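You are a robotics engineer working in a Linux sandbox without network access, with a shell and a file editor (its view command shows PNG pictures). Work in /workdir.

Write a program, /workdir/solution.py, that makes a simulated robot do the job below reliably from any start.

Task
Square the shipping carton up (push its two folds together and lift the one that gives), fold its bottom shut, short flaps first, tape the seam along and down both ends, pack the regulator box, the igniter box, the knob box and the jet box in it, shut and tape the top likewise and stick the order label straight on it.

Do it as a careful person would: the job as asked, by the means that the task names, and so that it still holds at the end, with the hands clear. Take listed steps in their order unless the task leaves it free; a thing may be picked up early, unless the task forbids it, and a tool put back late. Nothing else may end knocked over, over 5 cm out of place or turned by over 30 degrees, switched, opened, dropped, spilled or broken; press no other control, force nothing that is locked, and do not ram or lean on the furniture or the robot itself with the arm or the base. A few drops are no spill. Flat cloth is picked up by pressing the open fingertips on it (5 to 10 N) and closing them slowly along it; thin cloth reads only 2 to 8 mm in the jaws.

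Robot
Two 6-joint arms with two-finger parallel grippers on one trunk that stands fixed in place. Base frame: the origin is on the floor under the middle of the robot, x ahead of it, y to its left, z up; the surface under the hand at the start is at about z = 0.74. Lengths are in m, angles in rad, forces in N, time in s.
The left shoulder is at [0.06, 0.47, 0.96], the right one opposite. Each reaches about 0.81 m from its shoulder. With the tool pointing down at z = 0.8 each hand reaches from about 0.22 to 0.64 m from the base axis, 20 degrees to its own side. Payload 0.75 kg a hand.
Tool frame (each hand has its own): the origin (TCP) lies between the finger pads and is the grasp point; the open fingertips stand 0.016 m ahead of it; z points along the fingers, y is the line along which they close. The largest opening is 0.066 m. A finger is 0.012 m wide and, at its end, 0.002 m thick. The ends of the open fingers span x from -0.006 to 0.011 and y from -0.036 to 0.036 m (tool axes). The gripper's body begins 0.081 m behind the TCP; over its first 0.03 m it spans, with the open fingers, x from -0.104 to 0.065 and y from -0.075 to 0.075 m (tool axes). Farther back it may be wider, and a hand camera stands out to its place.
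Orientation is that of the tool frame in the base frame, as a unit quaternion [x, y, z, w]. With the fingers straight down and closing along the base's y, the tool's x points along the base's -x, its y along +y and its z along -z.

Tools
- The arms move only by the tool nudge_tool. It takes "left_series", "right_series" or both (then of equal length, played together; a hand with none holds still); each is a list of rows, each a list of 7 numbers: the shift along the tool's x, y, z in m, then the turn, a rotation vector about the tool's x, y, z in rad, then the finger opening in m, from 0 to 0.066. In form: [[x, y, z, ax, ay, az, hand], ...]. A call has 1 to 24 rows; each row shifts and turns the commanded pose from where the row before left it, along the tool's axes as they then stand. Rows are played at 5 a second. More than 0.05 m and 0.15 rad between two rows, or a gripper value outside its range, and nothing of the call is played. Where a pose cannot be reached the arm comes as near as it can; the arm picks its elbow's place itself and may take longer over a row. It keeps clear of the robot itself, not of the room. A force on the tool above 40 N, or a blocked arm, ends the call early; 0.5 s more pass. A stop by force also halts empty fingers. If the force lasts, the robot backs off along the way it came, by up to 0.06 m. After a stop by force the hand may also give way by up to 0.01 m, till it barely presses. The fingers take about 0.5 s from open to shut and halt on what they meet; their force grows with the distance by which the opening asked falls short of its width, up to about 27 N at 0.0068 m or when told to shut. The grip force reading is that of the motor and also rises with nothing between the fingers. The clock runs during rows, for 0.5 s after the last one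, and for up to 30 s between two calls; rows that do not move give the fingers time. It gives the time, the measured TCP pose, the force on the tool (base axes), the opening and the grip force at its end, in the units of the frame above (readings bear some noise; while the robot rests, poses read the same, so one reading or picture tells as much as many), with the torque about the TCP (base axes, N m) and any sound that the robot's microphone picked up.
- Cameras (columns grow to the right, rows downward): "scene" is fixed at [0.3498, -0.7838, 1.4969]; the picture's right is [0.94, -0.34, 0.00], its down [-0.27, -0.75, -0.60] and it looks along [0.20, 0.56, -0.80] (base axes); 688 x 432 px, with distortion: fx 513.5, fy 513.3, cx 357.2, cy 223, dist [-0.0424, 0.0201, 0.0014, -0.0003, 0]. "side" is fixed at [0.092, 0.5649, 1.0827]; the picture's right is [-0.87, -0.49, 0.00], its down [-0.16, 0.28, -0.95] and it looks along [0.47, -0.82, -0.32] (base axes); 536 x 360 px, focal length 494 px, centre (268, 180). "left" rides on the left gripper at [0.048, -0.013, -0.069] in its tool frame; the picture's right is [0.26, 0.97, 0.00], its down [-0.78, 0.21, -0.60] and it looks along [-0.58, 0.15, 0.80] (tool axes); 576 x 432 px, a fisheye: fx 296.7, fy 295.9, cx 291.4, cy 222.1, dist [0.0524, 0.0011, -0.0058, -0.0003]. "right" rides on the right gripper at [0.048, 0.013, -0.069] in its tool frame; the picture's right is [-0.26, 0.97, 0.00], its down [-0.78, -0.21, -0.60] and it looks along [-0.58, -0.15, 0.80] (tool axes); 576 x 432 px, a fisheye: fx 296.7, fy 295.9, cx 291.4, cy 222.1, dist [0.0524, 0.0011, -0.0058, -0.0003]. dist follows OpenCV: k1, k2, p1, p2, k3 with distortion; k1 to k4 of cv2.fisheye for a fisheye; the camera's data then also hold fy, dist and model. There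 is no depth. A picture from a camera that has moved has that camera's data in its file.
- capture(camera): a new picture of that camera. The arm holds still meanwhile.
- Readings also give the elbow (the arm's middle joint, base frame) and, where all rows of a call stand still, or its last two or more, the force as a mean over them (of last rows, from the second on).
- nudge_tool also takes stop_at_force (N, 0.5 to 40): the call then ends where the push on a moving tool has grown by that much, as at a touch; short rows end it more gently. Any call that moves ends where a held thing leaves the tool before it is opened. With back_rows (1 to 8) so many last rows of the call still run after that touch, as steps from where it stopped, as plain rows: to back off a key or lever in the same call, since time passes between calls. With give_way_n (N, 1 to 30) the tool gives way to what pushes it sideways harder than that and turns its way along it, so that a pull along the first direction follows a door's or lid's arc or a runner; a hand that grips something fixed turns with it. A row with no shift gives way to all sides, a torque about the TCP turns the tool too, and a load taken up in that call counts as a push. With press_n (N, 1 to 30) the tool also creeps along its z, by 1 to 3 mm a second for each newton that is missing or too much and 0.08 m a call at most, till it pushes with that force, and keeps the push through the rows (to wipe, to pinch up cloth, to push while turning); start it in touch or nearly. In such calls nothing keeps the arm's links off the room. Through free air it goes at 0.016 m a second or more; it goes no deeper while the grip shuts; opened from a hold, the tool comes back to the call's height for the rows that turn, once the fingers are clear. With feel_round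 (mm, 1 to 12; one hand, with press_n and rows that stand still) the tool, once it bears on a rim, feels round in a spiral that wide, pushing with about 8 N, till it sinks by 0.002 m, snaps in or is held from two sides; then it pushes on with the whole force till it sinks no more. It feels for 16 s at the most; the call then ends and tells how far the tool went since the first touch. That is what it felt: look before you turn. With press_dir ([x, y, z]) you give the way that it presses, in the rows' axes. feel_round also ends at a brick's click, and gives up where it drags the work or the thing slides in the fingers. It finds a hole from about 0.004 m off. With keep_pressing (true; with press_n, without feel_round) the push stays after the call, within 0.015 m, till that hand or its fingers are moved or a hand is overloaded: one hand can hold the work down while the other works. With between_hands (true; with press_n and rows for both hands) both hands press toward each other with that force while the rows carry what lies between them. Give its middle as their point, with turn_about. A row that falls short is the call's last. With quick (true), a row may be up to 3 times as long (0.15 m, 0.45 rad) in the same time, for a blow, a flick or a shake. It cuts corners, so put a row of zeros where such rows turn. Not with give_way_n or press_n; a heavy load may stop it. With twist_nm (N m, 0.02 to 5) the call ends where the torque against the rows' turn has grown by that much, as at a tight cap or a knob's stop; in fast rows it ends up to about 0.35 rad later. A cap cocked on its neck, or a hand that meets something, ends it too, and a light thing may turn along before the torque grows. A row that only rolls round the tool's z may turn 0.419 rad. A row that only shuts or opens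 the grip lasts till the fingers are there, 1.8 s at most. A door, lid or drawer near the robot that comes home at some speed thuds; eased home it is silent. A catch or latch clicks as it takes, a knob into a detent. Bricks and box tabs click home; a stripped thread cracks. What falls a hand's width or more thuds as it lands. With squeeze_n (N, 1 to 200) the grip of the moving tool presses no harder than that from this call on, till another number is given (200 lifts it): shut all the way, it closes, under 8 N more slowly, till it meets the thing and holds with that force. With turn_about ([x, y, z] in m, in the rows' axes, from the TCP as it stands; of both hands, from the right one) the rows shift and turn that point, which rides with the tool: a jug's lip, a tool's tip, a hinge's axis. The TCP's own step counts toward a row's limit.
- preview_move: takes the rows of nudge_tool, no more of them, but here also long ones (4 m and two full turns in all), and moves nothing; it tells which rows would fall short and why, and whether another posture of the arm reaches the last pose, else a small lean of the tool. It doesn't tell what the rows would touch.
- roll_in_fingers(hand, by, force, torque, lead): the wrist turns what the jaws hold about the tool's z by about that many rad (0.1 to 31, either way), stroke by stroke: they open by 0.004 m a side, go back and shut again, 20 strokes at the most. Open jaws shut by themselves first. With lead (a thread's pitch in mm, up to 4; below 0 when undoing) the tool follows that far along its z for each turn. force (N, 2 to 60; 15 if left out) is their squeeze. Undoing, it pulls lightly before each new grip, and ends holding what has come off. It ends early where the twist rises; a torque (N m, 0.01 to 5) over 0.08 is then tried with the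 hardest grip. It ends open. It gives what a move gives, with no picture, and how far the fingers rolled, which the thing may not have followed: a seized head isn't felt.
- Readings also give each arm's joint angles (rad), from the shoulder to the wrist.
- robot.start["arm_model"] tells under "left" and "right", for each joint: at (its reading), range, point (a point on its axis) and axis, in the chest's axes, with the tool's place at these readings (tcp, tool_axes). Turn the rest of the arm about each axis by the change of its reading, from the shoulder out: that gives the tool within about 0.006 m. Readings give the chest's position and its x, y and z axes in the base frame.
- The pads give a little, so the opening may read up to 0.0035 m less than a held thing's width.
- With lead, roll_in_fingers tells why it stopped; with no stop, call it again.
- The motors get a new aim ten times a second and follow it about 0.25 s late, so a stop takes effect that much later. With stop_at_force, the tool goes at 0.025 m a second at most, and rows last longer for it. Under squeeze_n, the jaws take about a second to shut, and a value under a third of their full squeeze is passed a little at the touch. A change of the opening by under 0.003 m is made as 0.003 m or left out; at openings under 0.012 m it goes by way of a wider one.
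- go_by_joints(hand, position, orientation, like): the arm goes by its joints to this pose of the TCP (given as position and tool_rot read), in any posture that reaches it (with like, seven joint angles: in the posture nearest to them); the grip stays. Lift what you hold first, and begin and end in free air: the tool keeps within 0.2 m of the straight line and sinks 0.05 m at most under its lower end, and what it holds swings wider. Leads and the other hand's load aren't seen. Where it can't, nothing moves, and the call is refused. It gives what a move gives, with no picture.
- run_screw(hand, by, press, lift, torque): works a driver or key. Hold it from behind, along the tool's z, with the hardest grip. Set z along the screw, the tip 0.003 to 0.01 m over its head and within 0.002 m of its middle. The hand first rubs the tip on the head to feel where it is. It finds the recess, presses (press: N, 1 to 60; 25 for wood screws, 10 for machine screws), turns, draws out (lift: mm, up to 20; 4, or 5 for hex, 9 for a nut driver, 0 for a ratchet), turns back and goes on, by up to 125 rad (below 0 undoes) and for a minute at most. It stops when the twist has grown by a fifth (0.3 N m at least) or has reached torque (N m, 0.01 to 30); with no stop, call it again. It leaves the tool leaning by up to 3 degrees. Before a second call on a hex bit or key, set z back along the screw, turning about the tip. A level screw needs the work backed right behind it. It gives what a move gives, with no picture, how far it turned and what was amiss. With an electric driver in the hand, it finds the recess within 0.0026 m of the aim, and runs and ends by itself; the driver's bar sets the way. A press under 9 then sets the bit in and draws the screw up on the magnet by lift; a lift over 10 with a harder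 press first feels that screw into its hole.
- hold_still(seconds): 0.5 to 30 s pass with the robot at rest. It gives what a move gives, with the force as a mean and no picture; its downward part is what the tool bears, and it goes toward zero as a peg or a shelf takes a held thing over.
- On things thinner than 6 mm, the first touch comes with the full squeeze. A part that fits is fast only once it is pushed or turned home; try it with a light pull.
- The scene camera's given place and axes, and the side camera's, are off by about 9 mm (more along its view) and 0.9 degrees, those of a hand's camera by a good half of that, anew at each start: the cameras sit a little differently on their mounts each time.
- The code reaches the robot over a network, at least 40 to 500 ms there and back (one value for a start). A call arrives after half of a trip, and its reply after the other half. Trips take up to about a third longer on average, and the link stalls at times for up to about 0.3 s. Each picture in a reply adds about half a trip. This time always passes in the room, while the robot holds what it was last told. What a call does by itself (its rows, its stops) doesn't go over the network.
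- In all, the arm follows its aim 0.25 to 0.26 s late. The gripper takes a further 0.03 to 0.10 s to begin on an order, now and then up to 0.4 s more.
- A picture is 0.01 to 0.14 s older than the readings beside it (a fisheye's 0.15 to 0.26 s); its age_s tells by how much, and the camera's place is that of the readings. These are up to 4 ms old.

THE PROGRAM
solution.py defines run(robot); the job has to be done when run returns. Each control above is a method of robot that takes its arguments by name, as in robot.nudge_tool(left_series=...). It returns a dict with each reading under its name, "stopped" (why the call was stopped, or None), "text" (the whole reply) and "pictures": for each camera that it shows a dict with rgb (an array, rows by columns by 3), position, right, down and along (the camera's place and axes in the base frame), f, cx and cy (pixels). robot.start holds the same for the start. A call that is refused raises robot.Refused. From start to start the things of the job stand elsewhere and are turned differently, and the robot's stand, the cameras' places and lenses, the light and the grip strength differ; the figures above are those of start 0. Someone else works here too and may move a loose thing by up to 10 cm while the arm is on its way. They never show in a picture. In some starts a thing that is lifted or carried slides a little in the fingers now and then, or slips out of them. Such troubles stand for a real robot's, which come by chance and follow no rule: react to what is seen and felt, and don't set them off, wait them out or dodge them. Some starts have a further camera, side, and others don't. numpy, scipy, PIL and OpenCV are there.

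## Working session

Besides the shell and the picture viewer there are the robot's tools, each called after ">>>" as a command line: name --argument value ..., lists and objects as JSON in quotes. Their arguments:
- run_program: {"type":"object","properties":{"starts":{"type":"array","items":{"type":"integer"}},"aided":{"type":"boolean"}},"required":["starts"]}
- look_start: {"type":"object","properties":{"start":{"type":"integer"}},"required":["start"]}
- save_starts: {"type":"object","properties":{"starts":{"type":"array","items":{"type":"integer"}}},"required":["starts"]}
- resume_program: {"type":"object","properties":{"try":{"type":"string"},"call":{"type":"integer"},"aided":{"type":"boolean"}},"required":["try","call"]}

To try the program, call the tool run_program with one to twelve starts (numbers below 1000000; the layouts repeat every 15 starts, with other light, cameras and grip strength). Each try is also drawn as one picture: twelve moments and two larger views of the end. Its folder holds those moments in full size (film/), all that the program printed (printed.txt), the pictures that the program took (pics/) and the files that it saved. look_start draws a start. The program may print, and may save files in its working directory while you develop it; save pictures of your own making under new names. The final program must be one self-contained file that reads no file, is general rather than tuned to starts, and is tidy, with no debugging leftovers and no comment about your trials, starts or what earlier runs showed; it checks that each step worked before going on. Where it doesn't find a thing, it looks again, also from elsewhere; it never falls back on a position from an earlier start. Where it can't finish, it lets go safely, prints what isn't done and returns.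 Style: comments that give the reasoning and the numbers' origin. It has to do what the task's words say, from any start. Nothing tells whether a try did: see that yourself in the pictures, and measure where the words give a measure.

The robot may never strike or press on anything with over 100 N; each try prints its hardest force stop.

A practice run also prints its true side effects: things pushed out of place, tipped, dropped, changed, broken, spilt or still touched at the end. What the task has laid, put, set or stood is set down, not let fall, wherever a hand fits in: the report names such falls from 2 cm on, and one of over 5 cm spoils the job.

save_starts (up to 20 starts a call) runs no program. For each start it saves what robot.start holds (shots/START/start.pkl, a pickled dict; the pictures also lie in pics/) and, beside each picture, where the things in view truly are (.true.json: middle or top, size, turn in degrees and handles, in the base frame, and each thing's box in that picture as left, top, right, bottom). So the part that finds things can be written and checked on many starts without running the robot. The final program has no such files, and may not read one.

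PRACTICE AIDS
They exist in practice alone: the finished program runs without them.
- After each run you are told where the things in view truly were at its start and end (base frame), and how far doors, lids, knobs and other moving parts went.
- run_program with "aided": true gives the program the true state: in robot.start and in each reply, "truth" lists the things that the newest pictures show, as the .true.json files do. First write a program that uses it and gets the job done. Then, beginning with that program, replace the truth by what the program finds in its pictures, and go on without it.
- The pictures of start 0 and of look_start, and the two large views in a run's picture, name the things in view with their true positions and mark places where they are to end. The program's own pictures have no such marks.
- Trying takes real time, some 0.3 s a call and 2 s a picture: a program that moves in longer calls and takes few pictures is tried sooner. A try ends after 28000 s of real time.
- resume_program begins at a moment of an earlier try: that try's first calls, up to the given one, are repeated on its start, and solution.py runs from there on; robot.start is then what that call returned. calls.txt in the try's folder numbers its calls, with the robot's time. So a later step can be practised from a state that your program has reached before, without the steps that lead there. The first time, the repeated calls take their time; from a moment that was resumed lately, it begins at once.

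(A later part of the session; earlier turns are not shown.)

>>> run_program --starts '[10,11,13,1,2,3,5,6,9,12]' --aided true

```text
start 10: the program ran to its end; ended at 1611 s after 693 calls; force stops 0; side effects: none; picture: runs/100_start10/film.png
truly, at the start (base frame, m): shipping carton middle [0.448, -0.143, 0.742], turned -92.0 degrees; regulator box middle [0.369, 0.103, 0.759], turned -36.0 degrees; shipping carton inside top [0.403, -0.141, 0.828], turned -92.0 degrees; igniter box middle [0.41, 0.286, 0.755], turned -32.0 degrees; knob box middle [0.475, 0.046, 0.759], turned 136.0 degrees; jet box middle [0.562, 0.074, 0.753], turned 86.0 degrees; order label middle [0.537, 0.233, 0.815], turned -107.0 degrees; shipping carton left bottom flap middle [0.359, -0.105, 0.749], turned to 0.0 degrees (shut 90.0, open 0.0); shipping carton left wall middle [0.449, -0.108, 0.749], turned to 2.0 degrees (shut 90.0, open 0.0); shipping carton front bottom flap middle [0.354, -0.14, 0.742], turned to 0.0 degrees (shut 90.0, open 0.0); shipping carton left top flap middle [0.539, -0.111, 0.749], turned to 0.0 degrees (shut 90.0, open 0.0); shipping carton front top flap middle [0.542, -0.146, 0.742], turned to 0.0 degrees (shut 90.0, open 0.0); shipping carton back wall middle [0.442, -0.313, 0.752], turned to 178.0 degrees (shut 90.0, open 0.0); shipping carton back bottom flap middle [0.348, -0.309, 0.752], turned to 0.0 degrees (shut 90.0, open 0.0); label feeder middle [0.562, 0.226, 0.777], turned -107.0 degrees; shipping carton right bottom flap middle [0.351, -0.345, 0.745], turned to -0.0 degrees (shut 90.0, open 0.0)
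truly, at the end (base frame, m): shipping carton middle [0.46, 0.003, 0.792], turned -42.0 degrees; regulator box middle [0.452, -0.105, 0.766], turned 49.0 degrees; shipping carton inside top [0.402, -0.062, 0.748], turned -42.0 degrees; igniter box middle [0.452, -0.106, 0.8], turned -132.0 degrees; knob box middle [0.391, -0.055, 0.764], turned 139.0 degrees; jet box middle [0.399, -0.06, 0.796], turned 139.0 degrees; order label middle [0.434, -0.032, 0.845], turned -132.0 degrees; rack post middle [0.489, 0.493, 0.806], turned -90.0 degrees; rack post middle [0.489, 0.443, 0.806], turned -90.0 degrees; brass thumb nut middle [0.36, 0.493, 0.761], turned -90.0 degrees; brass thumb nut middle [0.416, 0.493, 0.761], turned -90.0 degrees; brass thumb nut middle [0.304, 0.493, 0.761], turned -90.0 degrees; short burner tube middle [0.39, 0.564, 0.749], turned -89.0 degrees; red tape gun middle [0.485, -0.505, 0.769], turned -1.0 degrees; parts board middle [0.399, 0.469, 0.753], turned -90.0 degrees
truly, parts that move: shipping carton left bottom flap turns from 90 (shut) to 0 (open) degrees: 0 at the start, 0 to 158.5 on the way, 89.7 at the end; shipping carton left wall turns from 90 (shut) to 0 (open) degrees: 2 at the start, 2 to 135 on the way, 87.8 at the end; shipping carton front bottom flap turns from 90 (shut) to 0 (open) degrees: 0 at the start, -2.5 to 90.4 on the way, 90 at the end; shipping carton left top flap turns from 90 (shut) to 0 (open) degrees: 0 at the start, 0 to 159.9 on the way, 92 at the end; shipping carton front top flap turns from 90 (shut) to 0 (open) degrees: 0 at the start, -51.7 to 90.3 on the way, 90.3 at the end; shipping carton back wall turns from 90 (shut) to 0 (open) degrees: 178 at the start, 45 to 178 on the way, 92.2 at the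 end; shipping carton back bottom flap turns from 90 (shut) to 0 (open) degrees: 0 at the start, -2.5 to 90.4 on the way, 90 at the end; shipping carton right bottom flap turns from 90 (shut) to 0 (open) degrees: -0 at the start, -0 to 162.7 on the way, 89.7 at the end
Mishap in 'make room': the knob box was not gripped
again: make room

start 11: the program ran to its end; ended at 1531 s after 616 calls; force stops 0; side effects: none; picture: runs/100_start11/film.png
truly, at the start (base frame, m): shipping carton middle [0.419, -0.263, 0.742], turned -84.0 degrees; regulator box middle [0.398, -0.045, 0.759], turned 137.0 degrees; shipping carton inside top [0.374, -0.267, 0.828], turned -84.0 degrees; igniter box middle [0.47, 0.119, 0.755], turned -91.0 degrees; knob box middle [0.497, -0.049, 0.759], turned 96.0 degrees; jet box middle [0.335, 0.115, 0.753], turned -176.0 degrees; order label middle [0.574, 0.042, 0.815], turned -90.0 degrees; label feeder middle [0.6, 0.041, 0.777], turned -90.0 degrees; shipping carton left bottom flap middle [0.326, -0.237, 0.749], turned to 0.0 degrees (shut 90.0, open 0.0); shipping carton left wall middle [0.415, -0.228, 0.749], turned to 2.0 degrees (shut 90.0, open 0.0); shipping carton front bottom flap middle [0.325, -0.272, 0.742], turned to 0.0 degrees (shut 90.0, open 0.0); rack post middle [0.489, 0.343, 0.806], turned -90.0 degrees; shipping carton left top flap middle [0.505, -0.219, 0.749], turned to 0.0 degrees (shut 90.0, open 0.0); shipping carton front top flap middle [0.512, -0.254, 0.742], turned to 0.0 degrees (shut 90.0, open 0.0); parts board middle [0.399, 0.369, 0.753], turned -90.0 degrees; shipping carton back bottom flap middle [0.342, -0.441, 0.752], turned to 0.0 degrees (shut 90.0, open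 0.0)
truly, at the end (base frame, m): shipping carton middle [0.465, -0.001, 0.792], turned -43.0 degrees; regulator box middle [0.456, -0.109, 0.766], turned -133.0 degrees; shipping carton inside top [0.406, -0.064, 0.748], turned -43.0 degrees; igniter box middle [0.457, -0.11, 0.8], turned 47.0 degrees; knob box middle [0.4, -0.058, 0.764], turned 46.0 degrees; jet box middle [0.402, -0.061, 0.796], turned -44.0 degrees; order label middle [0.439, -0.028, 0.845], turned -133.0 degrees; rack post middle [0.489, 0.393, 0.806], turned -90.0 degrees; rack post middle [0.489, 0.343, 0.806], turned -90.0 degrees; short burner tube middle [0.39, 0.524, 0.749], turned -90.0 degrees; short burner tube middle [0.39, 0.464, 0.749], turned -89.0 degrees
truly, parts that move: shipping carton left bottom flap turns from 90 (shut) to 0 (open) degrees: 0 at the start, 0 to 156.8 on the way, 89.7 at the end; shipping carton left wall turns from 90 (shut) to 0 (open) degrees: 2 at the start, 2 to 135 on the way, 87.9 at the end; shipping carton front bottom flap turns from 90 (shut) to 0 (open) degrees: 0 at the start, -2.7 to 90.3 on the way, 90 at the end; shipping carton left top flap turns from 90 (shut) to 0 (open) degrees: 0 at the start, 0 to 159.1 on the way, 90 at the end; shipping carton front top flap turns from 90 (shut) to 0 (open) degrees: 0 at the start, -52.6 to 90.3 on the way, 90.3 at the end; shipping carton back bottom flap turns from 90 (shut) to 0 (open) degrees: 0 at the start, -0.4 to 90.3 on the way, 90 at the end; shipping carton back wall turns from 90 (shut) to 0 (open) degrees: 178 at the start, 45 to 178 on the way, 92.1 at the end; shipping carton right bottom flap turns from 90 (shut) to 0 (open) degrees: -0 at the start, -0 to 157.2 on the way, 89.7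 at the end

start 13: the program ran to its end; ended at 1649 s after 677 calls; force stops 0; side effects: none; picture: runs/100_start13/film.png
truly, at the start (base frame, m): shipping carton middle [0.497, -0.247, 0.742], turned -107.0 degrees; regulator box middle [0.402, -0.04, 0.759], turned -92.0 degrees; shipping carton inside top [0.454, -0.234, 0.828], turned -107.0 degrees; igniter box middle [0.379, 0.078, 0.755], turned 89.0 degrees; knob box middle [0.462, 0.196, 0.759], turned 114.0 degrees; jet box middle [0.562, 0.179, 0.753], turned 103.0 degrees; order label middle [0.575, 0.039, 0.815], turned -98.0 degrees; shipping carton back bottom flap middle [0.359, -0.383, 0.752], turned to 0.0 degrees (shut 90.0, open 0.0); shipping carton front bottom flap middle [0.407, -0.22, 0.742], turned to 0.0 degrees (shut 90.0, open 0.0); shipping carton back wall middle [0.449, -0.41, 0.752], turned to 178.0 degrees (shut 90.0, open 0.0); shipping carton left bottom flap middle [0.421, -0.188, 0.749], turned to 0.0 degrees (shut 90.0, open 0.0); shipping carton right bottom flap middle [0.353, -0.418, 0.745], turned to -0.0 degrees (shut 90.0, open 0.0); shipping carton left wall middle [0.507, -0.213, 0.749], turned to 2.0 degrees (shut 90.0, open 0.0); shipping carton right wall middle [0.439, -0.444, 0.745], turned to 2.0 degrees (shut 90.0, open 0.0); label feeder middle [0.6, 0.036, 0.777], turned -98.0 degrees; rack post middle [0.489, 0.343, 0.806], turned -90.0 degrees
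truly, at the end (base frame, m): shipping carton middle [0.476, -0.015, 0.792], turned -45.0 degrees; regulator box middle [0.46, -0.123, 0.766], turned -135.0 degrees; shipping carton inside top [0.415, -0.076, 0.748], turned -45.0 degrees; igniter box middle [0.459, -0.122, 0.8], turned 45.0 degrees; knob box middle [0.408, -0.071, 0.764], turned -136.0 degrees; jet box middle [0.416, -0.076, 0.796], turned 135.0 degrees; order label middle [0.443, -0.047, 0.845], turned -135.0 degrees; rack post middle [0.489, 0.393, 0.806], turned -90.0 degrees; rack post middle [0.489, 0.343, 0.806], turned -90.0 degrees; short burner tube middle [0.39, 0.524, 0.749], turned -90.0 degrees; brass thumb nut middle [0.36, 0.393, 0.761], turned -90.0 degrees; short burner tube middle [0.39, 0.464, 0.749], turned -89.0 degrees; brass thumb nut middle [0.416, 0.393, 0.761], turned -90.0 degrees; brass thumb nut middle [0.304, 0.393, 0.761], turned -90.0 degrees
truly, parts that move: shipping carton back bottom flap turns from 90 (shut) to 0 (open) degrees: 0 at the start, -0.6 to 90.4 on the way, 90 at the end; shipping carton front bottom flap turns from 90 (shut) to 0 (open) degrees: 0 at the start, -2.5 to 90.3 on the way, 90 at the end; shipping carton back wall turns from 90 (shut) to 0 (open) degrees: 178 at the start, 45 to 178 on the way, 92 at the end; shipping carton left bottom flap turns from 90 (shut) to 0 (open) degrees: 0 at the start, 0 to 160.5 on the way, 89.7 at the end; shipping carton right bottom flap turns from 90 (shut) to 0 (open) degrees: -0 at the start, -0 to 162 on the way, 89.7 at the end; shipping carton left wall turns from 90 (shut) to 0 (open) degrees: 2 at the start, 2 to 135 on the way, 88 at the end; shipping carton right wall turns from 90 (shut)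 to 0 (open) degrees: 2 at the start, 2 to 135 on the way, 88 at the end; shipping carton back top flap turns from 90 (shut) to 0 (open) degrees: 0 at the start, -53.4 to 90.3 on the way, 89.9 at the end
again: shut and tape the top

start 1: the program ran to its end; ended at 1400 s after 612 calls; force stops 0; side effects: none; picture: runs/100_start1/film.png
truly, at the start (base frame, m): shipping carton middle [0.404, -0.049, 0.742], turned -91.0 degrees; regulator box middle [0.357, 0.283, 0.759], turned -21.0 degrees; shipping carton inside top [0.36, -0.048, 0.828], turned -91.0 degrees; igniter box middle [0.485, 0.325, 0.755], turned 178.0 degrees; knob box middle [0.428, 0.171, 0.759], turned 69.0 degrees; jet box middle [0.328, 0.143, 0.753], turned 31.0 degrees; order label middle [0.567, 0.304, 0.815], turned -99.0 degrees; shipping carton left bottom flap middle [0.315, -0.011, 0.749], turned to 0.0 degrees (shut 90.0, open 0.0); shipping carton front bottom flap middle [0.311, -0.046, 0.742], turned to 0.0 degrees (shut 90.0, open 0.0); shipping carton left wall middle [0.405, -0.013, 0.749], turned to 2.0 degrees (shut 90.0, open 0.0); shipping carton back bottom flap middle [0.307, -0.216, 0.752], turned to 0.0 degrees (shut 90.0, open 0.0); shipping carton left top flap middle [0.495, -0.016, 0.749], turned to 0.0 degrees (shut 90.0, open 0.0); shipping carton back wall middle [0.4, -0.218, 0.752], turned to 178.0 degrees (shut 90.0, open 0.0); shipping carton front top flap middle [0.498, -0.051, 0.742], turned to 0.0 degrees (shut 90.0, open 0.0); shipping carton right bottom flap middle [0.31, -0.251, 0.745], turned to -0.0 degrees (shut 90.0, open 0.0); shipping carton right wall middle [0.4, -0.254, 0.745], turned to 2.0 degrees (shut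 90.0, open 0.0)
truly, at the end (base frame, m): shipping carton middle [0.436, -0.006, 0.792], turned -37.0 degrees; regulator box middle [0.442, -0.114, 0.766], turned 54.0 degrees; shipping carton inside top [0.384, -0.076, 0.748], turned -37.0 degrees; igniter box middle [0.439, -0.114, 0.8], turned -125.0 degrees; knob box middle [0.376, -0.069, 0.764], turned -127.0 degrees; jet box middle [0.381, -0.073, 0.796], turned -37.0 degrees; order label middle [0.411, -0.04, 0.845], turned -127.0 degrees; rack post middle [0.489, 0.543, 0.806], turned -90.0 degrees
truly, parts that move: shipping carton left bottom flap turns from 90 (shut) to 0 (open) degrees: 0 at the start, 0 to 155.5 on the way, 89.7 at the end; shipping carton front bottom flap turns from 90 (shut) to 0 (open) degrees: 0 at the start, -2.4 to 90.3 on the way, 90 at the end; shipping carton left wall turns from 90 (shut) to 0 (open) degrees: 2 at the start, 2 to 135 on the way, 87.8 at the end; shipping carton back bottom flap turns from 90 (shut) to 0 (open) degrees: 0 at the start, -1.1 to 90.3 on the way, 90 at the end; shipping carton left top flap turns from 90 (shut) to 0 (open) degrees: 0 at the start, 0 to 158.1 on the way, 90 at the end; shipping carton back wall turns from 90 (shut) to 0 (open) degrees: 178 at the start, 45 to 178 on the way, 92.2 at the end; shipping carton front top flap turns from 90 (shut) to 0 (open) degrees: 0 at the start, -53 to 90.3 on the way, 90.3 at the end; shipping carton right bottom flap turns from 90 (shut) to 0 (open) degrees: -0 at the start, -0 to 156.7 on the way, 89.7 at the end

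start 2: the program ran to its end; ended at 1340 s after 647 calls; force stops 5, the hardest at 44 N; side effects: none; picture: runs/100_start2/film.png
truly, at the start (base frame, m): regulator box middle [0.328, 0.07, 0.759], turned 77.0 degrees; shipping carton inside top [0.409, -0.184, 0.828], turned -90.0 degrees; igniter box middle [0.388, 0.163, 0.755], turned 3.0 degrees; knob box middle [0.499, -0.021, 0.759], turned -141.0 degrees; jet box middle [0.477, 0.196, 0.753], turned -156.0 degrees; order label middle [0.574, 0.092, 0.815], turned -90.0 degrees; shipping carton left bottom flap middle [0.364, -0.148, 0.749], turned to 0.0 degrees (shut 90.0, open 0.0); shipping carton front bottom flap middle [0.36, -0.184, 0.742], turned to 0.0 degrees (shut 90.0, open 0.0); shipping carton left wall middle [0.454, -0.148, 0.749], turned to 2.0 degrees (shut 90.0, open 0.0); shipping carton back bottom flap middle [0.36, -0.353, 0.752], turned to 0.0 degrees (shut 90.0, open 0.0); shipping carton back wall middle [0.454, -0.353, 0.752], turned to 178.0 degrees (shut 90.0, open 0.0); shipping carton right bottom flap middle [0.364, -0.389, 0.745], turned to -0.0 degrees (shut 90.0, open 0.0); shipping carton left top flap middle [0.544, -0.148, 0.749], turned to 0.0 degrees (shut 90.0, open 0.0); shipping carton front top flap middle [0.548, -0.184, 0.742], turned to 0.0 degrees (shut 90.0, open 0.0); shipping carton right wall middle [0.454, -0.389, 0.745], turned to 2.0 degrees (shut 90.0, open 0.0); shipping carton back top flap middle [0.548, -0.353, 0.752], turned to 0.0 degrees (shut 90.0, open 0.0)
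truly, at the end (base frame, m): shipping carton middle [0.441, 0.035, 0.792], turned -39.0 degrees; regulator box middle [0.442, -0.073, 0.766], turned -129.0 degrees; shipping carton inside top [0.386, -0.032, 0.748], turned -39.0 degrees; igniter box middle [0.385, -0.007, 0.788], turned -143.0 degrees; knob box middle [0.574, 0.227, 0.759], turned -175.0 degrees; jet box middle [0.477, 0.196, 0.753], turned -156.0 degrees; order label middle [0.574, 0.092, 0.815], turned -90.0 degrees; rack post middle [0.489, 0.443, 0.806], turned -90.0 degrees; rack post middle [0.489, 0.393, 0.806], turned -90.0 degrees; brass thumb nut middle [0.36, 0.443, 0.761], turned -90.0 degrees; brass thumb nut middle [0.416, 0.443, 0.761], turned -90.0 degrees; brass thumb nut middle [0.304, 0.443, 0.761], turned -90.0 degrees
truly, parts that move: shipping carton left bottom flap turns from 90 (shut) to 0 (open) degrees: 0 at the start, 0 to 167.3 on the way, 89.7 at the end; shipping carton front bottom flap turns from 90 (shut) to 0 (open) degrees: 0 at the start, -2.5 to 90.3 on the way, 89.9 at the end; shipping carton left wall turns from 90 (shut) to 0 (open) degrees: 2 at the start, 2 to 135 on the way, 87.7 at the end; shipping carton back bottom flap turns from 90 (shut) to 0 (open) degrees: 0 at the start, -1.3 to 90.3 on the way, 89.9 at the end; shipping carton back wall turns from 90 (shut) to 0 (open) degrees: 178 at the start, 45 to 178 on the way, 92.3 at the end; shipping carton right bottom flap turns from 90 (shut) to 0 (open) degrees: -0 at the start, -0 to 161.3 on the way, 89.7 at the end; shipping carton left top flap turns from 90 (shut) to 0 (open) degrees: 0 at the start, 0 to 0.2 on the way, 0 at the end; shipping carton front top flap turns from 90 (shut)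 to 0 (open) degrees: 0 at the start, -53 to 1.4 on the way, -25.2 at the end
Mishap in 'square the carton': stopped in row 7 (right hand): the arm was blocked (hand on something outside); the commanded pose is now the measured one
again: square the carton
Mishap in 'pack the knob box': stopped in row 4 (left hand): the force on the tool passed its limit at 41 N (the readings are from after the stop); the commanded pose is now the measured one
again: pack the knob box
Mishap in 'pack the knob box': stopped in row 5 (left hand): the force on the tool passed its limit at 41 N (the readings are from after the stop); the commanded pose is now the measured one
again: pack the knob box
Mishap in 'pack the knob box': stopped in row 4 (left hand): the force on the tool passed its limit at 41 N (the readings are from after the stop); the commanded pose is now the measured one
again: pack the knob box
Mishap in 'pack the knob box': stopped in row 5 (left hand): the force on the tool passed its limit at 40 N (the readings are from after the stop); the commanded pose is now the measured one
again: pack the knob box
Mishap in 'pack the knob box': stopped in row 5 (left hand): the force on the tool passed its limit at 44 N (the readings are from after the stop); the commanded pose is now the measured one
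again: pack the knob box
Gave up: it did not work in 5 attempts. Not done: pack the knob box; pack the jet box; place it for taping again; fold the short top flaps; shut and tape the top; stick the label on

start 3: the program ran to its end; ended at 1409 s after 635 calls; force stops 0; side effects: none; picture: runs/100_start3/film.png
truly, at the start (base frame, m): shipping carton middle [0.454, -0.134, 0.742], turned -90.0 degrees; regulator box middle [0.306, 0.097, 0.759], turned -164.0 degrees; shipping carton inside top [0.409, -0.134, 0.828], turned -90.0 degrees; igniter box middle [0.399, 0.242, 0.755], turned -28.0 degrees; knob box middle [0.455, 0.037, 0.759], turned 141.0 degrees; jet box middle [0.523, 0.246, 0.753], turned -146.0 degrees; order label middle [0.574, 0.142, 0.815], turned -90.0 degrees; shipping carton front bottom flap middle [0.36, -0.134, 0.742], turned to 0.0 degrees (shut 90.0, open 0.0); shipping carton left bottom flap middle [0.364, -0.098, 0.749], turned to 0.0 degrees (shut 90.0, open 0.0); shipping carton back bottom flap middle [0.36, -0.303, 0.752], turned to 0.0 degrees (shut 90.0, open 0.0); shipping carton left wall middle [0.454, -0.098, 0.749], turned to 2.0 degrees (shut 90.0, open 0.0); shipping carton back wall middle [0.454, -0.303, 0.752], turned to 178.0 degrees (shut 90.0, open 0.0); shipping carton right bottom flap middle [0.364, -0.339, 0.745], turned to -0.0 degrees (shut 90.0, open 0.0); shipping carton right wall middle [0.454, -0.339, 0.745], turned to 2.0 degrees (shut 90.0, open 0.0); shipping carton front top flap middle [0.548, -0.134, 0.742], turned to 0.0 degrees (shut 90.0, open 0.0); shipping carton left top flap middle [0.544, -0.098, 0.749], turned to 0.0 degrees (shut 90.0, open 0.0)
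truly, at the end (base frame, m): shipping carton middle [0.464, 0.0, 0.792], turned -43.0 degrees; regulator box middle [0.451, -0.105, 0.766], turned 47.0 degrees; shipping carton inside top [0.404, -0.063, 0.748], turned -43.0 degrees; igniter box middle [0.454, -0.105, 0.8], turned 47.0 degrees; knob box middle [0.398, -0.055, 0.764], turned -133.0 degrees; jet box middle [0.402, -0.059, 0.796], turned -43.0 degrees; order label middle [0.434, -0.033, 0.845], turned -133.0 degrees; rack post middle [0.489, 0.443, 0.806], turned -90.0 degrees; brass thumb nut middle [0.36, 0.493, 0.761], turned -90.0 degrees; brass thumb nut middle [0.416, 0.493, 0.761], turned -90.0 degrees; brass thumb nut middle [0.304, 0.493, 0.761], turned -90.0 degrees; short burner tube middle [0.39, 0.564, 0.749], turned -89.0 degrees; parts board middle [0.399, 0.469, 0.753], turned -90.0 degrees
truly, parts that move: shipping carton front bottom flap turns from 90 (shut) to 0 (open) degrees: 0 at the start, -2.6 to 90.3 on the way, 90 at the end; shipping carton left bottom flap turns from 90 (shut) to 0 (open) degrees: 0 at the start, 0 to 155 on the way, 89.7 at the end; shipping carton back bottom flap turns from 90 (shut) to 0 (open) degrees: 0 at the start, -2 to 90.3 on the way, 90 at the end; shipping carton left wall turns from 90 (shut) to 0 (open) degrees: 2 at the start, 2 to 135 on the way, 87.9 at the end; shipping carton back wall turns from 90 (shut) to 0 (open) degrees: 178 at the start, 45 to 178 on the way, 92.1 at the end; shipping carton right bottom flap turns from 90 (shut) to 0 (open) degrees: -0 at the start, -0 to 158.3 on the way, 89.7 at the end; shipping carton right wall turns from 90 (shut) to 0 (open) degrees: 2 at the start, 2 to 135 on the way, 87.9 at the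 end; shipping carton front top flap turns from 90 (shut) to 0 (open) degrees: 0 at the start, -56.9 to 90.3 on the way, 90.3 at the end
Mishap in 'make room': the fingers do not get round the regulator box
again: make room

start 5: the program ran to its end; ended at 1563 s after 684 calls; force stops 0; side effects: none; picture: runs/100_start5/film.png
truly, at the start (base frame, m): shipping carton middle [0.454, -0.184, 0.742], turned -90.0 degrees; regulator box middle [0.425, 0.032, 0.759], turned -42.0 degrees; shipping carton inside top [0.409, -0.184, 0.828], turned -90.0 degrees; igniter box middle [0.352, 0.157, 0.755], turned -135.0 degrees; knob box middle [0.549, -0.023, 0.759], turned -32.0 degrees; jet box middle [0.491, 0.134, 0.753], turned -14.0 degrees; order label middle [0.574, 0.092, 0.815], turned -90.0 degrees; shipping carton left bottom flap middle [0.364, -0.148, 0.749], turned to 0.0 degrees (shut 90.0, open 0.0); shipping carton front bottom flap middle [0.36, -0.184, 0.742], turned to 0.0 degrees (shut 90.0, open 0.0); shipping carton left wall middle [0.454, -0.148, 0.749], turned to 2.0 degrees (shut 90.0, open 0.0); label feeder middle [0.6, 0.091, 0.777], turned -90.0 degrees; shipping carton back bottom flap middle [0.36, -0.353, 0.752], turned to 0.0 degrees (shut 90.0, open 0.0); shipping carton left top flap middle [0.544, -0.148, 0.749], turned to 0.0 degrees (shut 90.0, open 0.0); rack post middle [0.489, 0.393, 0.806], turned -90.0 degrees; shipping carton back wall middle [0.454, -0.353, 0.752], turned to 178.0 degrees (shut 90.0, open 0.0); shipping carton front top flap middle [0.548, -0.184, 0.742], turned to 0.0 degrees (shut 90.0, open 0.0)
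truly, at the end (base frame, m): shipping carton middle [0.462, 0.002, 0.792], turned -42.0 degrees; regulator box middle [0.453, -0.103, 0.766], turned 47.0 degrees; shipping carton inside top [0.404, -0.062, 0.748], turned -42.0 degrees; igniter box middle [0.455, -0.102, 0.8], turned 48.0 degrees; knob box middle [0.397, -0.055, 0.764], turned -43.0 degrees; jet box middle [0.403, -0.061, 0.796], turned 137.0 degrees; order label middle [0.43, -0.027, 0.845], turned -133.0 degrees; rack post middle [0.489, 0.443, 0.806], turned -90.0 degrees; rack post middle [0.489, 0.393, 0.806], turned -90.0 degrees; brass thumb nut middle [0.36, 0.443, 0.761], turned -90.0 degrees; brass thumb nut middle [0.416, 0.443, 0.761], turned -90.0 degrees; brass thumb nut middle [0.304, 0.443, 0.761], turned -90.0 degrees; short burner tube middle [0.39, 0.514, 0.749], turned -89.0 degrees
truly, parts that move: shipping carton left bottom flap turns from 90 (shut) to 0 (open) degrees: 0 at the start, 0 to 158 on the way, 89.7 at the end; shipping carton front bottom flap turns from 90 (shut) to 0 (open) degrees: 0 at the start, -2.7 to 90.3 on the way, 90 at the end; shipping carton left wall turns from 90 (shut) to 0 (open) degrees: 2 at the start, 2 to 135 on the way, 87.7 at the end; shipping carton back bottom flap turns from 90 (shut) to 0 (open) degrees: 0 at the start, -1.5 to 90.3 on the way, 90 at the end; shipping carton left top flap turns from 90 (shut) to 0 (open) degrees: 0 at the start, 0 to 159 on the way, 90 at the end; shipping carton back wall turns from 90 (shut) to 0 (open) degrees: 178 at the start, 45 to 178 on the way, 92.3 at the end; shipping carton front top flap turns from 90 (shut) to 0 (open) degrees: 0 at the start, -55 to 90.3 on the way, 90.3 at the end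; shipping carton right bottom flap turns from 90 (shut) to 0 (open) degrees: -0 at the start, -0 to 157.9 on the way, 89.7 at the end
again: make room
Mishap in 'make room': the fingers do not get round the regulator box
again: make room

start 6: the program ran to its end; ended at 1015 s after 475 calls; force stops 0; side effects: none; picture: runs/100_start6/film.png
truly, at the start (base frame, m): shipping carton middle [0.428, -0.135, 0.742], turned -68.0 degrees; regulator box middle [0.438, 0.262, 0.759], turned -101.0 degrees; shipping carton inside top [0.387, -0.152, 0.828], turned -68.0 degrees; igniter box middle [0.347, 0.1, 0.755], turned 65.0 degrees; knob box middle [0.448, 0.065, 0.759], turned -110.0 degrees; jet box middle [0.336, 0.271, 0.753], turned -14.0 degrees; order label middle [0.603, 0.1, 0.815], turned -96.0 degrees; shipping carton left bottom flap middle [0.331, -0.137, 0.749], turned to 0.0 degrees (shut 90.0, open 0.0); shipping carton front bottom flap middle [0.341, -0.171, 0.742], turned to 0.0 degrees (shut 90.0, open 0.0); shipping carton left wall middle [0.415, -0.103, 0.749], turned to 2.0 degrees (shut 90.0, open 0.0); label feeder middle [0.629, 0.097, 0.777], turned -96.0 degrees; shipping carton left top flap middle [0.498, -0.069, 0.749], turned to 0.0 degrees (shut 90.0, open 0.0); shipping carton front top flap middle [0.515, -0.1, 0.742], turned to 0.0 degrees (shut 90.0, open 0.0); rack post middle [0.489, 0.443, 0.806], turned -90.0 degrees; shipping carton back bottom flap middle [0.405, -0.328, 0.752], turned to 0.0 degrees (shut 90.0, open 0.0); shipping carton back wall middle [0.492, -0.293, 0.752], turned to 178.0 degrees (shut 90.0, open 0.0)
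truly, at the end (base frame, m): shipping carton middle [0.444, 0.033, 0.793], turned -40.0 degrees; regulator box middle [0.442, -0.079, 0.766], turned 50.0 degrees; shipping carton inside top [0.388, -0.033, 0.748], turned -40.0 degrees; igniter box middle [0.331, 0.186, 0.755], turned 92.0 degrees; knob box middle [0.509, 0.141, 0.759], turned -60.0 degrees; jet box middle [0.336, 0.271, 0.753], turned -14.0 degrees; order label middle [0.603, 0.1, 0.815], turned -96.0 degrees; rack post middle [0.489, 0.493, 0.806], turned -90.0 degrees; rack post middle [0.489, 0.443, 0.806], turned -90.0 degrees; brass thumb nut middle [0.36, 0.493, 0.761], turned -90.0 degrees; brass thumb nut middle [0.416, 0.493, 0.761], turned -90.0 degrees; brass thumb nut middle [0.304, 0.493, 0.761], turned -90.0 degrees
truly, parts that move: shipping carton left bottom flap turns from 90 (shut) to 0 (open) degrees: 0 at the start, 0 to 153.7 on the way, 89.7 at the end; shipping carton front bottom flap turns from 90 (shut) to 0 (open) degrees: 0 at the start, -2.7 to 90.3 on the way, 89.9 at the end; shipping carton left wall turns from 90 (shut) to 0 (open) degrees: 2 at the start, 2 to 135 on the way, 87.7 at the end; shipping carton left top flap turns from 90 (shut) to 0 (open) degrees: 0 at the start, 0 to 0 on the way, -0 at the end; shipping carton front top flap turns from 90 (shut) to 0 (open) degrees: 0 at the start, -54.9 to 1.3 on the way, -25.9 at the end; shipping carton back bottom flap turns from 90 (shut) to 0 (open) degrees: 0 at the start, -1.5 to 90.3 on the way, 90 at the end; shipping carton back wall turns from 90 (shut) to 0 (open) degrees: 178 at the start, 45 to 178 on the way, 92.3 at the end; shipping carton back top flap turns from 90 (shut) to 0 (open) degrees: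 0 at the start, -56 to 4.2 on the way, -26.6 at the end
Mishap in 'pack the igniter box': stopped in row 8 (left hand): the held thing left the tool; the commanded pose is now the measured one
again: pack the igniter box
Mishap in 'pack the igniter box': the left hand cannot reach
again: pack the igniter box
Mishap in 'pack the igniter box': the left hand cannot reach
again: pack the igniter box
Mishap in 'pack the igniter box': the left hand cannot reach
again: pack the igniter box
Mishap in 'pack the igniter box': the left hand cannot reach
again: pack the igniter box
Gave up: it did not work in 5 attempts. Not done: pack the igniter box; pack the knob box; pack the jet box; place it for taping again; fold the short top flaps; shut and tape the top; stick the label on

start 9: the program ran to its end; ended at 1498 s after 600 calls; force stops 0; side effects: none; picture: runs/100_start9/film.png
truly, at the start (base frame, m): shipping carton middle [0.454, -0.134, 0.742], turned -90.0 degrees; regulator box middle [0.346, 0.039, 0.759], turned -180.0 degrees; shipping carton inside top [0.409, -0.134, 0.828], turned -90.0 degrees; igniter box middle [0.525, 0.033, 0.755], turned -83.0 degrees; knob box middle [0.381, 0.23, 0.759], turned 145.0 degrees; jet box middle [0.473, 0.181, 0.753], turned -9.0 degrees; order label middle [0.574, 0.142, 0.815], turned -90.0 degrees; shipping carton left bottom flap middle [0.364, -0.098, 0.749], turned to 0.0 degrees (shut 90.0, open 0.0); shipping carton front bottom flap middle [0.36, -0.134, 0.742], turned to 0.0 degrees (shut 90.0, open 0.0); shipping carton left wall middle [0.454, -0.098, 0.749], turned to 2.0 degrees (shut 90.0, open 0.0); shipping carton back bottom flap middle [0.36, -0.303, 0.752], turned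 to 0.0 degrees (shut 90.0, open 0.0); shipping carton back wall middle [0.454, -0.303, 0.752], turned to 178.0 degrees (shut 90.0, open 0.0); shipping carton right bottom flap middle [0.364, -0.339, 0.745], turned to -0.0 degrees (shut 90.0, open 0.0); shipping carton left top flap middle [0.544, -0.098, 0.749], turned to 0.0 degrees (shut 90.0, open 0.0); shipping carton front top flap middle [0.548, -0.134, 0.742], turned to 0.0 degrees (shut 90.0, open 0.0); shipping carton right wall middle [0.454, -0.339, 0.745], turned to 2.0 degrees (shut 90.0, open 0.0)
truly, at the end (base frame, m): shipping carton middle [0.451, -0.001, 0.792], turned -42.0 degrees; regulator box middle [0.441, -0.105, 0.766], turned -132.0 degrees; shipping carton inside top [0.393, -0.065, 0.748], turned -42.0 degrees; igniter box middle [0.442, -0.109, 0.8], turned -132.0 degrees; knob box middle [0.384, -0.06, 0.764], turned 138.0 degrees; jet box middle [0.386, -0.062, 0.796], turned -42.0 degrees; order label middle [0.423, -0.034, 0.845], turned -132.0 degrees; rack post middle [0.489, 0.493, 0.806], turned -90.0 degrees; rack post middle [0.489, 0.443, 0.806], turned -90.0 degrees; brass thumb nut middle [0.36, 0.493, 0.761], turned -90.0 degrees; brass thumb nut middle [0.416, 0.493, 0.761], turned -90.0 degrees; brass thumb nut middle [0.304, 0.493, 0.761], turned -90.0 degrees
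truly, parts that move: shipping carton left bottom flap turns from 90 (shut) to 0 (open) degrees: 0 at the start, 0 to 160.7 on the way, 89.7 at the end; shipping carton front bottom flap turns from 90 (shut) to 0 (open) degrees: 0 at the start, -2.7 to 90.3 on the way, 90 at the end; shipping carton left wall turns from 90 (shut) to 0 (open) degrees: 2 at the start, 2 to 135 on the way, 87.8 at the end; shipping carton back bottom flap turns from 90 (shut) to 0 (open) degrees: 0 at the start, -1.5 to 90.3 on the way, 90 at the end; shipping carton back wall turns from 90 (shut) to 0 (open) degrees: 178 at the start, 45 to 178 on the way, 92.2 at the end; shipping carton right bottom flap turns from 90 (shut) to 0 (open) degrees: -0 at the start, -0 to 158 on the way, 89.7 at the end; shipping carton left top flap turns from 90 (shut) to 0 (open) degrees: 0 at the start, 0 to 158.4 on the way, 90 at the end; shipping carton front top flap turns from 90 (shut) to 0 (open) degrees: 0 at the start, -53.2 to 90.3 on the way, 90.3 at the end

start 12: the program ran to its end; ended at 1469 s after 593 calls; force stops 0; side effects: none; picture: runs/100_start12/film.png
truly, at the start (base frame, m): shipping carton middle [0.383, -0.103, 0.742], turned -81.0 degrees; regulator box middle [0.384, 0.077, 0.759], turned -101.0 degrees; shipping carton inside top [0.339, -0.11, 0.828], turned -81.0 degrees; igniter box middle [0.414, 0.276, 0.755], turned -82.0 degrees; knob box middle [0.55, 0.029, 0.759], turned 5.0 degrees; jet box middle [0.409, 0.191, 0.753], turned -116.0 degrees; order label middle [0.572, 0.134, 0.815], turned -88.0 degrees; shipping carton left wall middle [0.377, -0.068, 0.749], turned to 2.0 degrees (shut 90.0, open 0.0); shipping carton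 left bottom flap middle [0.289, -0.082, 0.749], turned to 0.0 degrees (shut 90.0, open 0.0); shipping carton front bottom flap middle [0.29, -0.118, 0.742], turned to 0.0 degrees (shut 90.0, open 0.0); shipping carton left top flap middle [0.466, -0.054, 0.749], turned to 0.0 degrees (shut 90.0, open 0.0); shipping carton front top flap middle [0.476, -0.088, 0.742], turned to 0.0 degrees (shut 90.0, open 0.0); shipping carton back wall middle [0.41, -0.27, 0.752], turned to 178.0 degrees (shut 90.0, open 0.0); shipping carton back bottom flap middle [0.318, -0.285, 0.752], turned to 0.0 degrees (shut 90.0, open 0.0); shipping carton back top flap middle [0.503, -0.255, 0.752], turned to 0.0 degrees (shut 90.0, open 0.0); label feeder middle [0.598, 0.135, 0.777], turned -88.0 degrees
truly, at the end (base frame, m): shipping carton middle [0.463, -0.003, 0.792], turned -41.0 degrees; regulator box middle [0.456, -0.108, 0.766], turned 49.0 degrees; shipping carton inside top [0.406, -0.069, 0.748], turned -41.0 degrees; igniter box middle [0.453, -0.11, 0.8], turned -131.0 degrees; knob box middle [0.399, -0.063, 0.764], turned -41.0 degrees; jet box middle [0.401, -0.066, 0.796], turned -40.0 degrees; order label middle [0.434, -0.035, 0.845], turned -132.0 degrees; rack post middle [0.489, 0.493, 0.806], turned -90.0 degrees; rack post middle [0.489, 0.443, 0.806], turned -90.0 degrees; brass thumb nut middle [0.36, 0.493, 0.761], turned -90.0 degrees; brass thumb nut middle [0.416, 0.493, 0.761], turned -90.0 degrees; brass thumb nut middle [0.304, 0.493, 0.761], turned -90.0 degrees
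truly, parts that move: shipping carton left wall turns from 90 (shut) to 0 (open) degrees: 2 at the start, 2 to 135 on the way, 87.8 at the end; shipping carton left bottom flap turns from 90 (shut) to 0 (open) degrees: 0 at the start, 0 to 155.3 on the way, 89.7 at the end; shipping carton front bottom flap turns from 90 (shut) to 0 (open) degrees: 0 at the start, -2.6 to 90.3 on the way, 90 at the end; shipping carton left top flap turns from 90 (shut) to 0 (open) degrees: 0 at the start, 0 to 161 on the way, 90 at the end; shipping carton front top flap turns from 90 (shut) to 0 (open) degrees: 0 at the start, -54.1 to 90.3 on the way, 90.3 at the end; shipping carton back wall turns from 90 (shut) to 0 (open) degrees: 178 at the start, 45 to 178 on the way, 92.2 at the end; shipping carton back bottom flap turns from 90 (shut) to 0 (open) degrees: 0 at the start, -1.2 to 90.3 on the way, 90 at the end; shipping carton back top flap turns from 90 (shut) to 0 (open) degrees: 0 at the start, -49.8 to 90.3 on the way, 89.7 at the end
```

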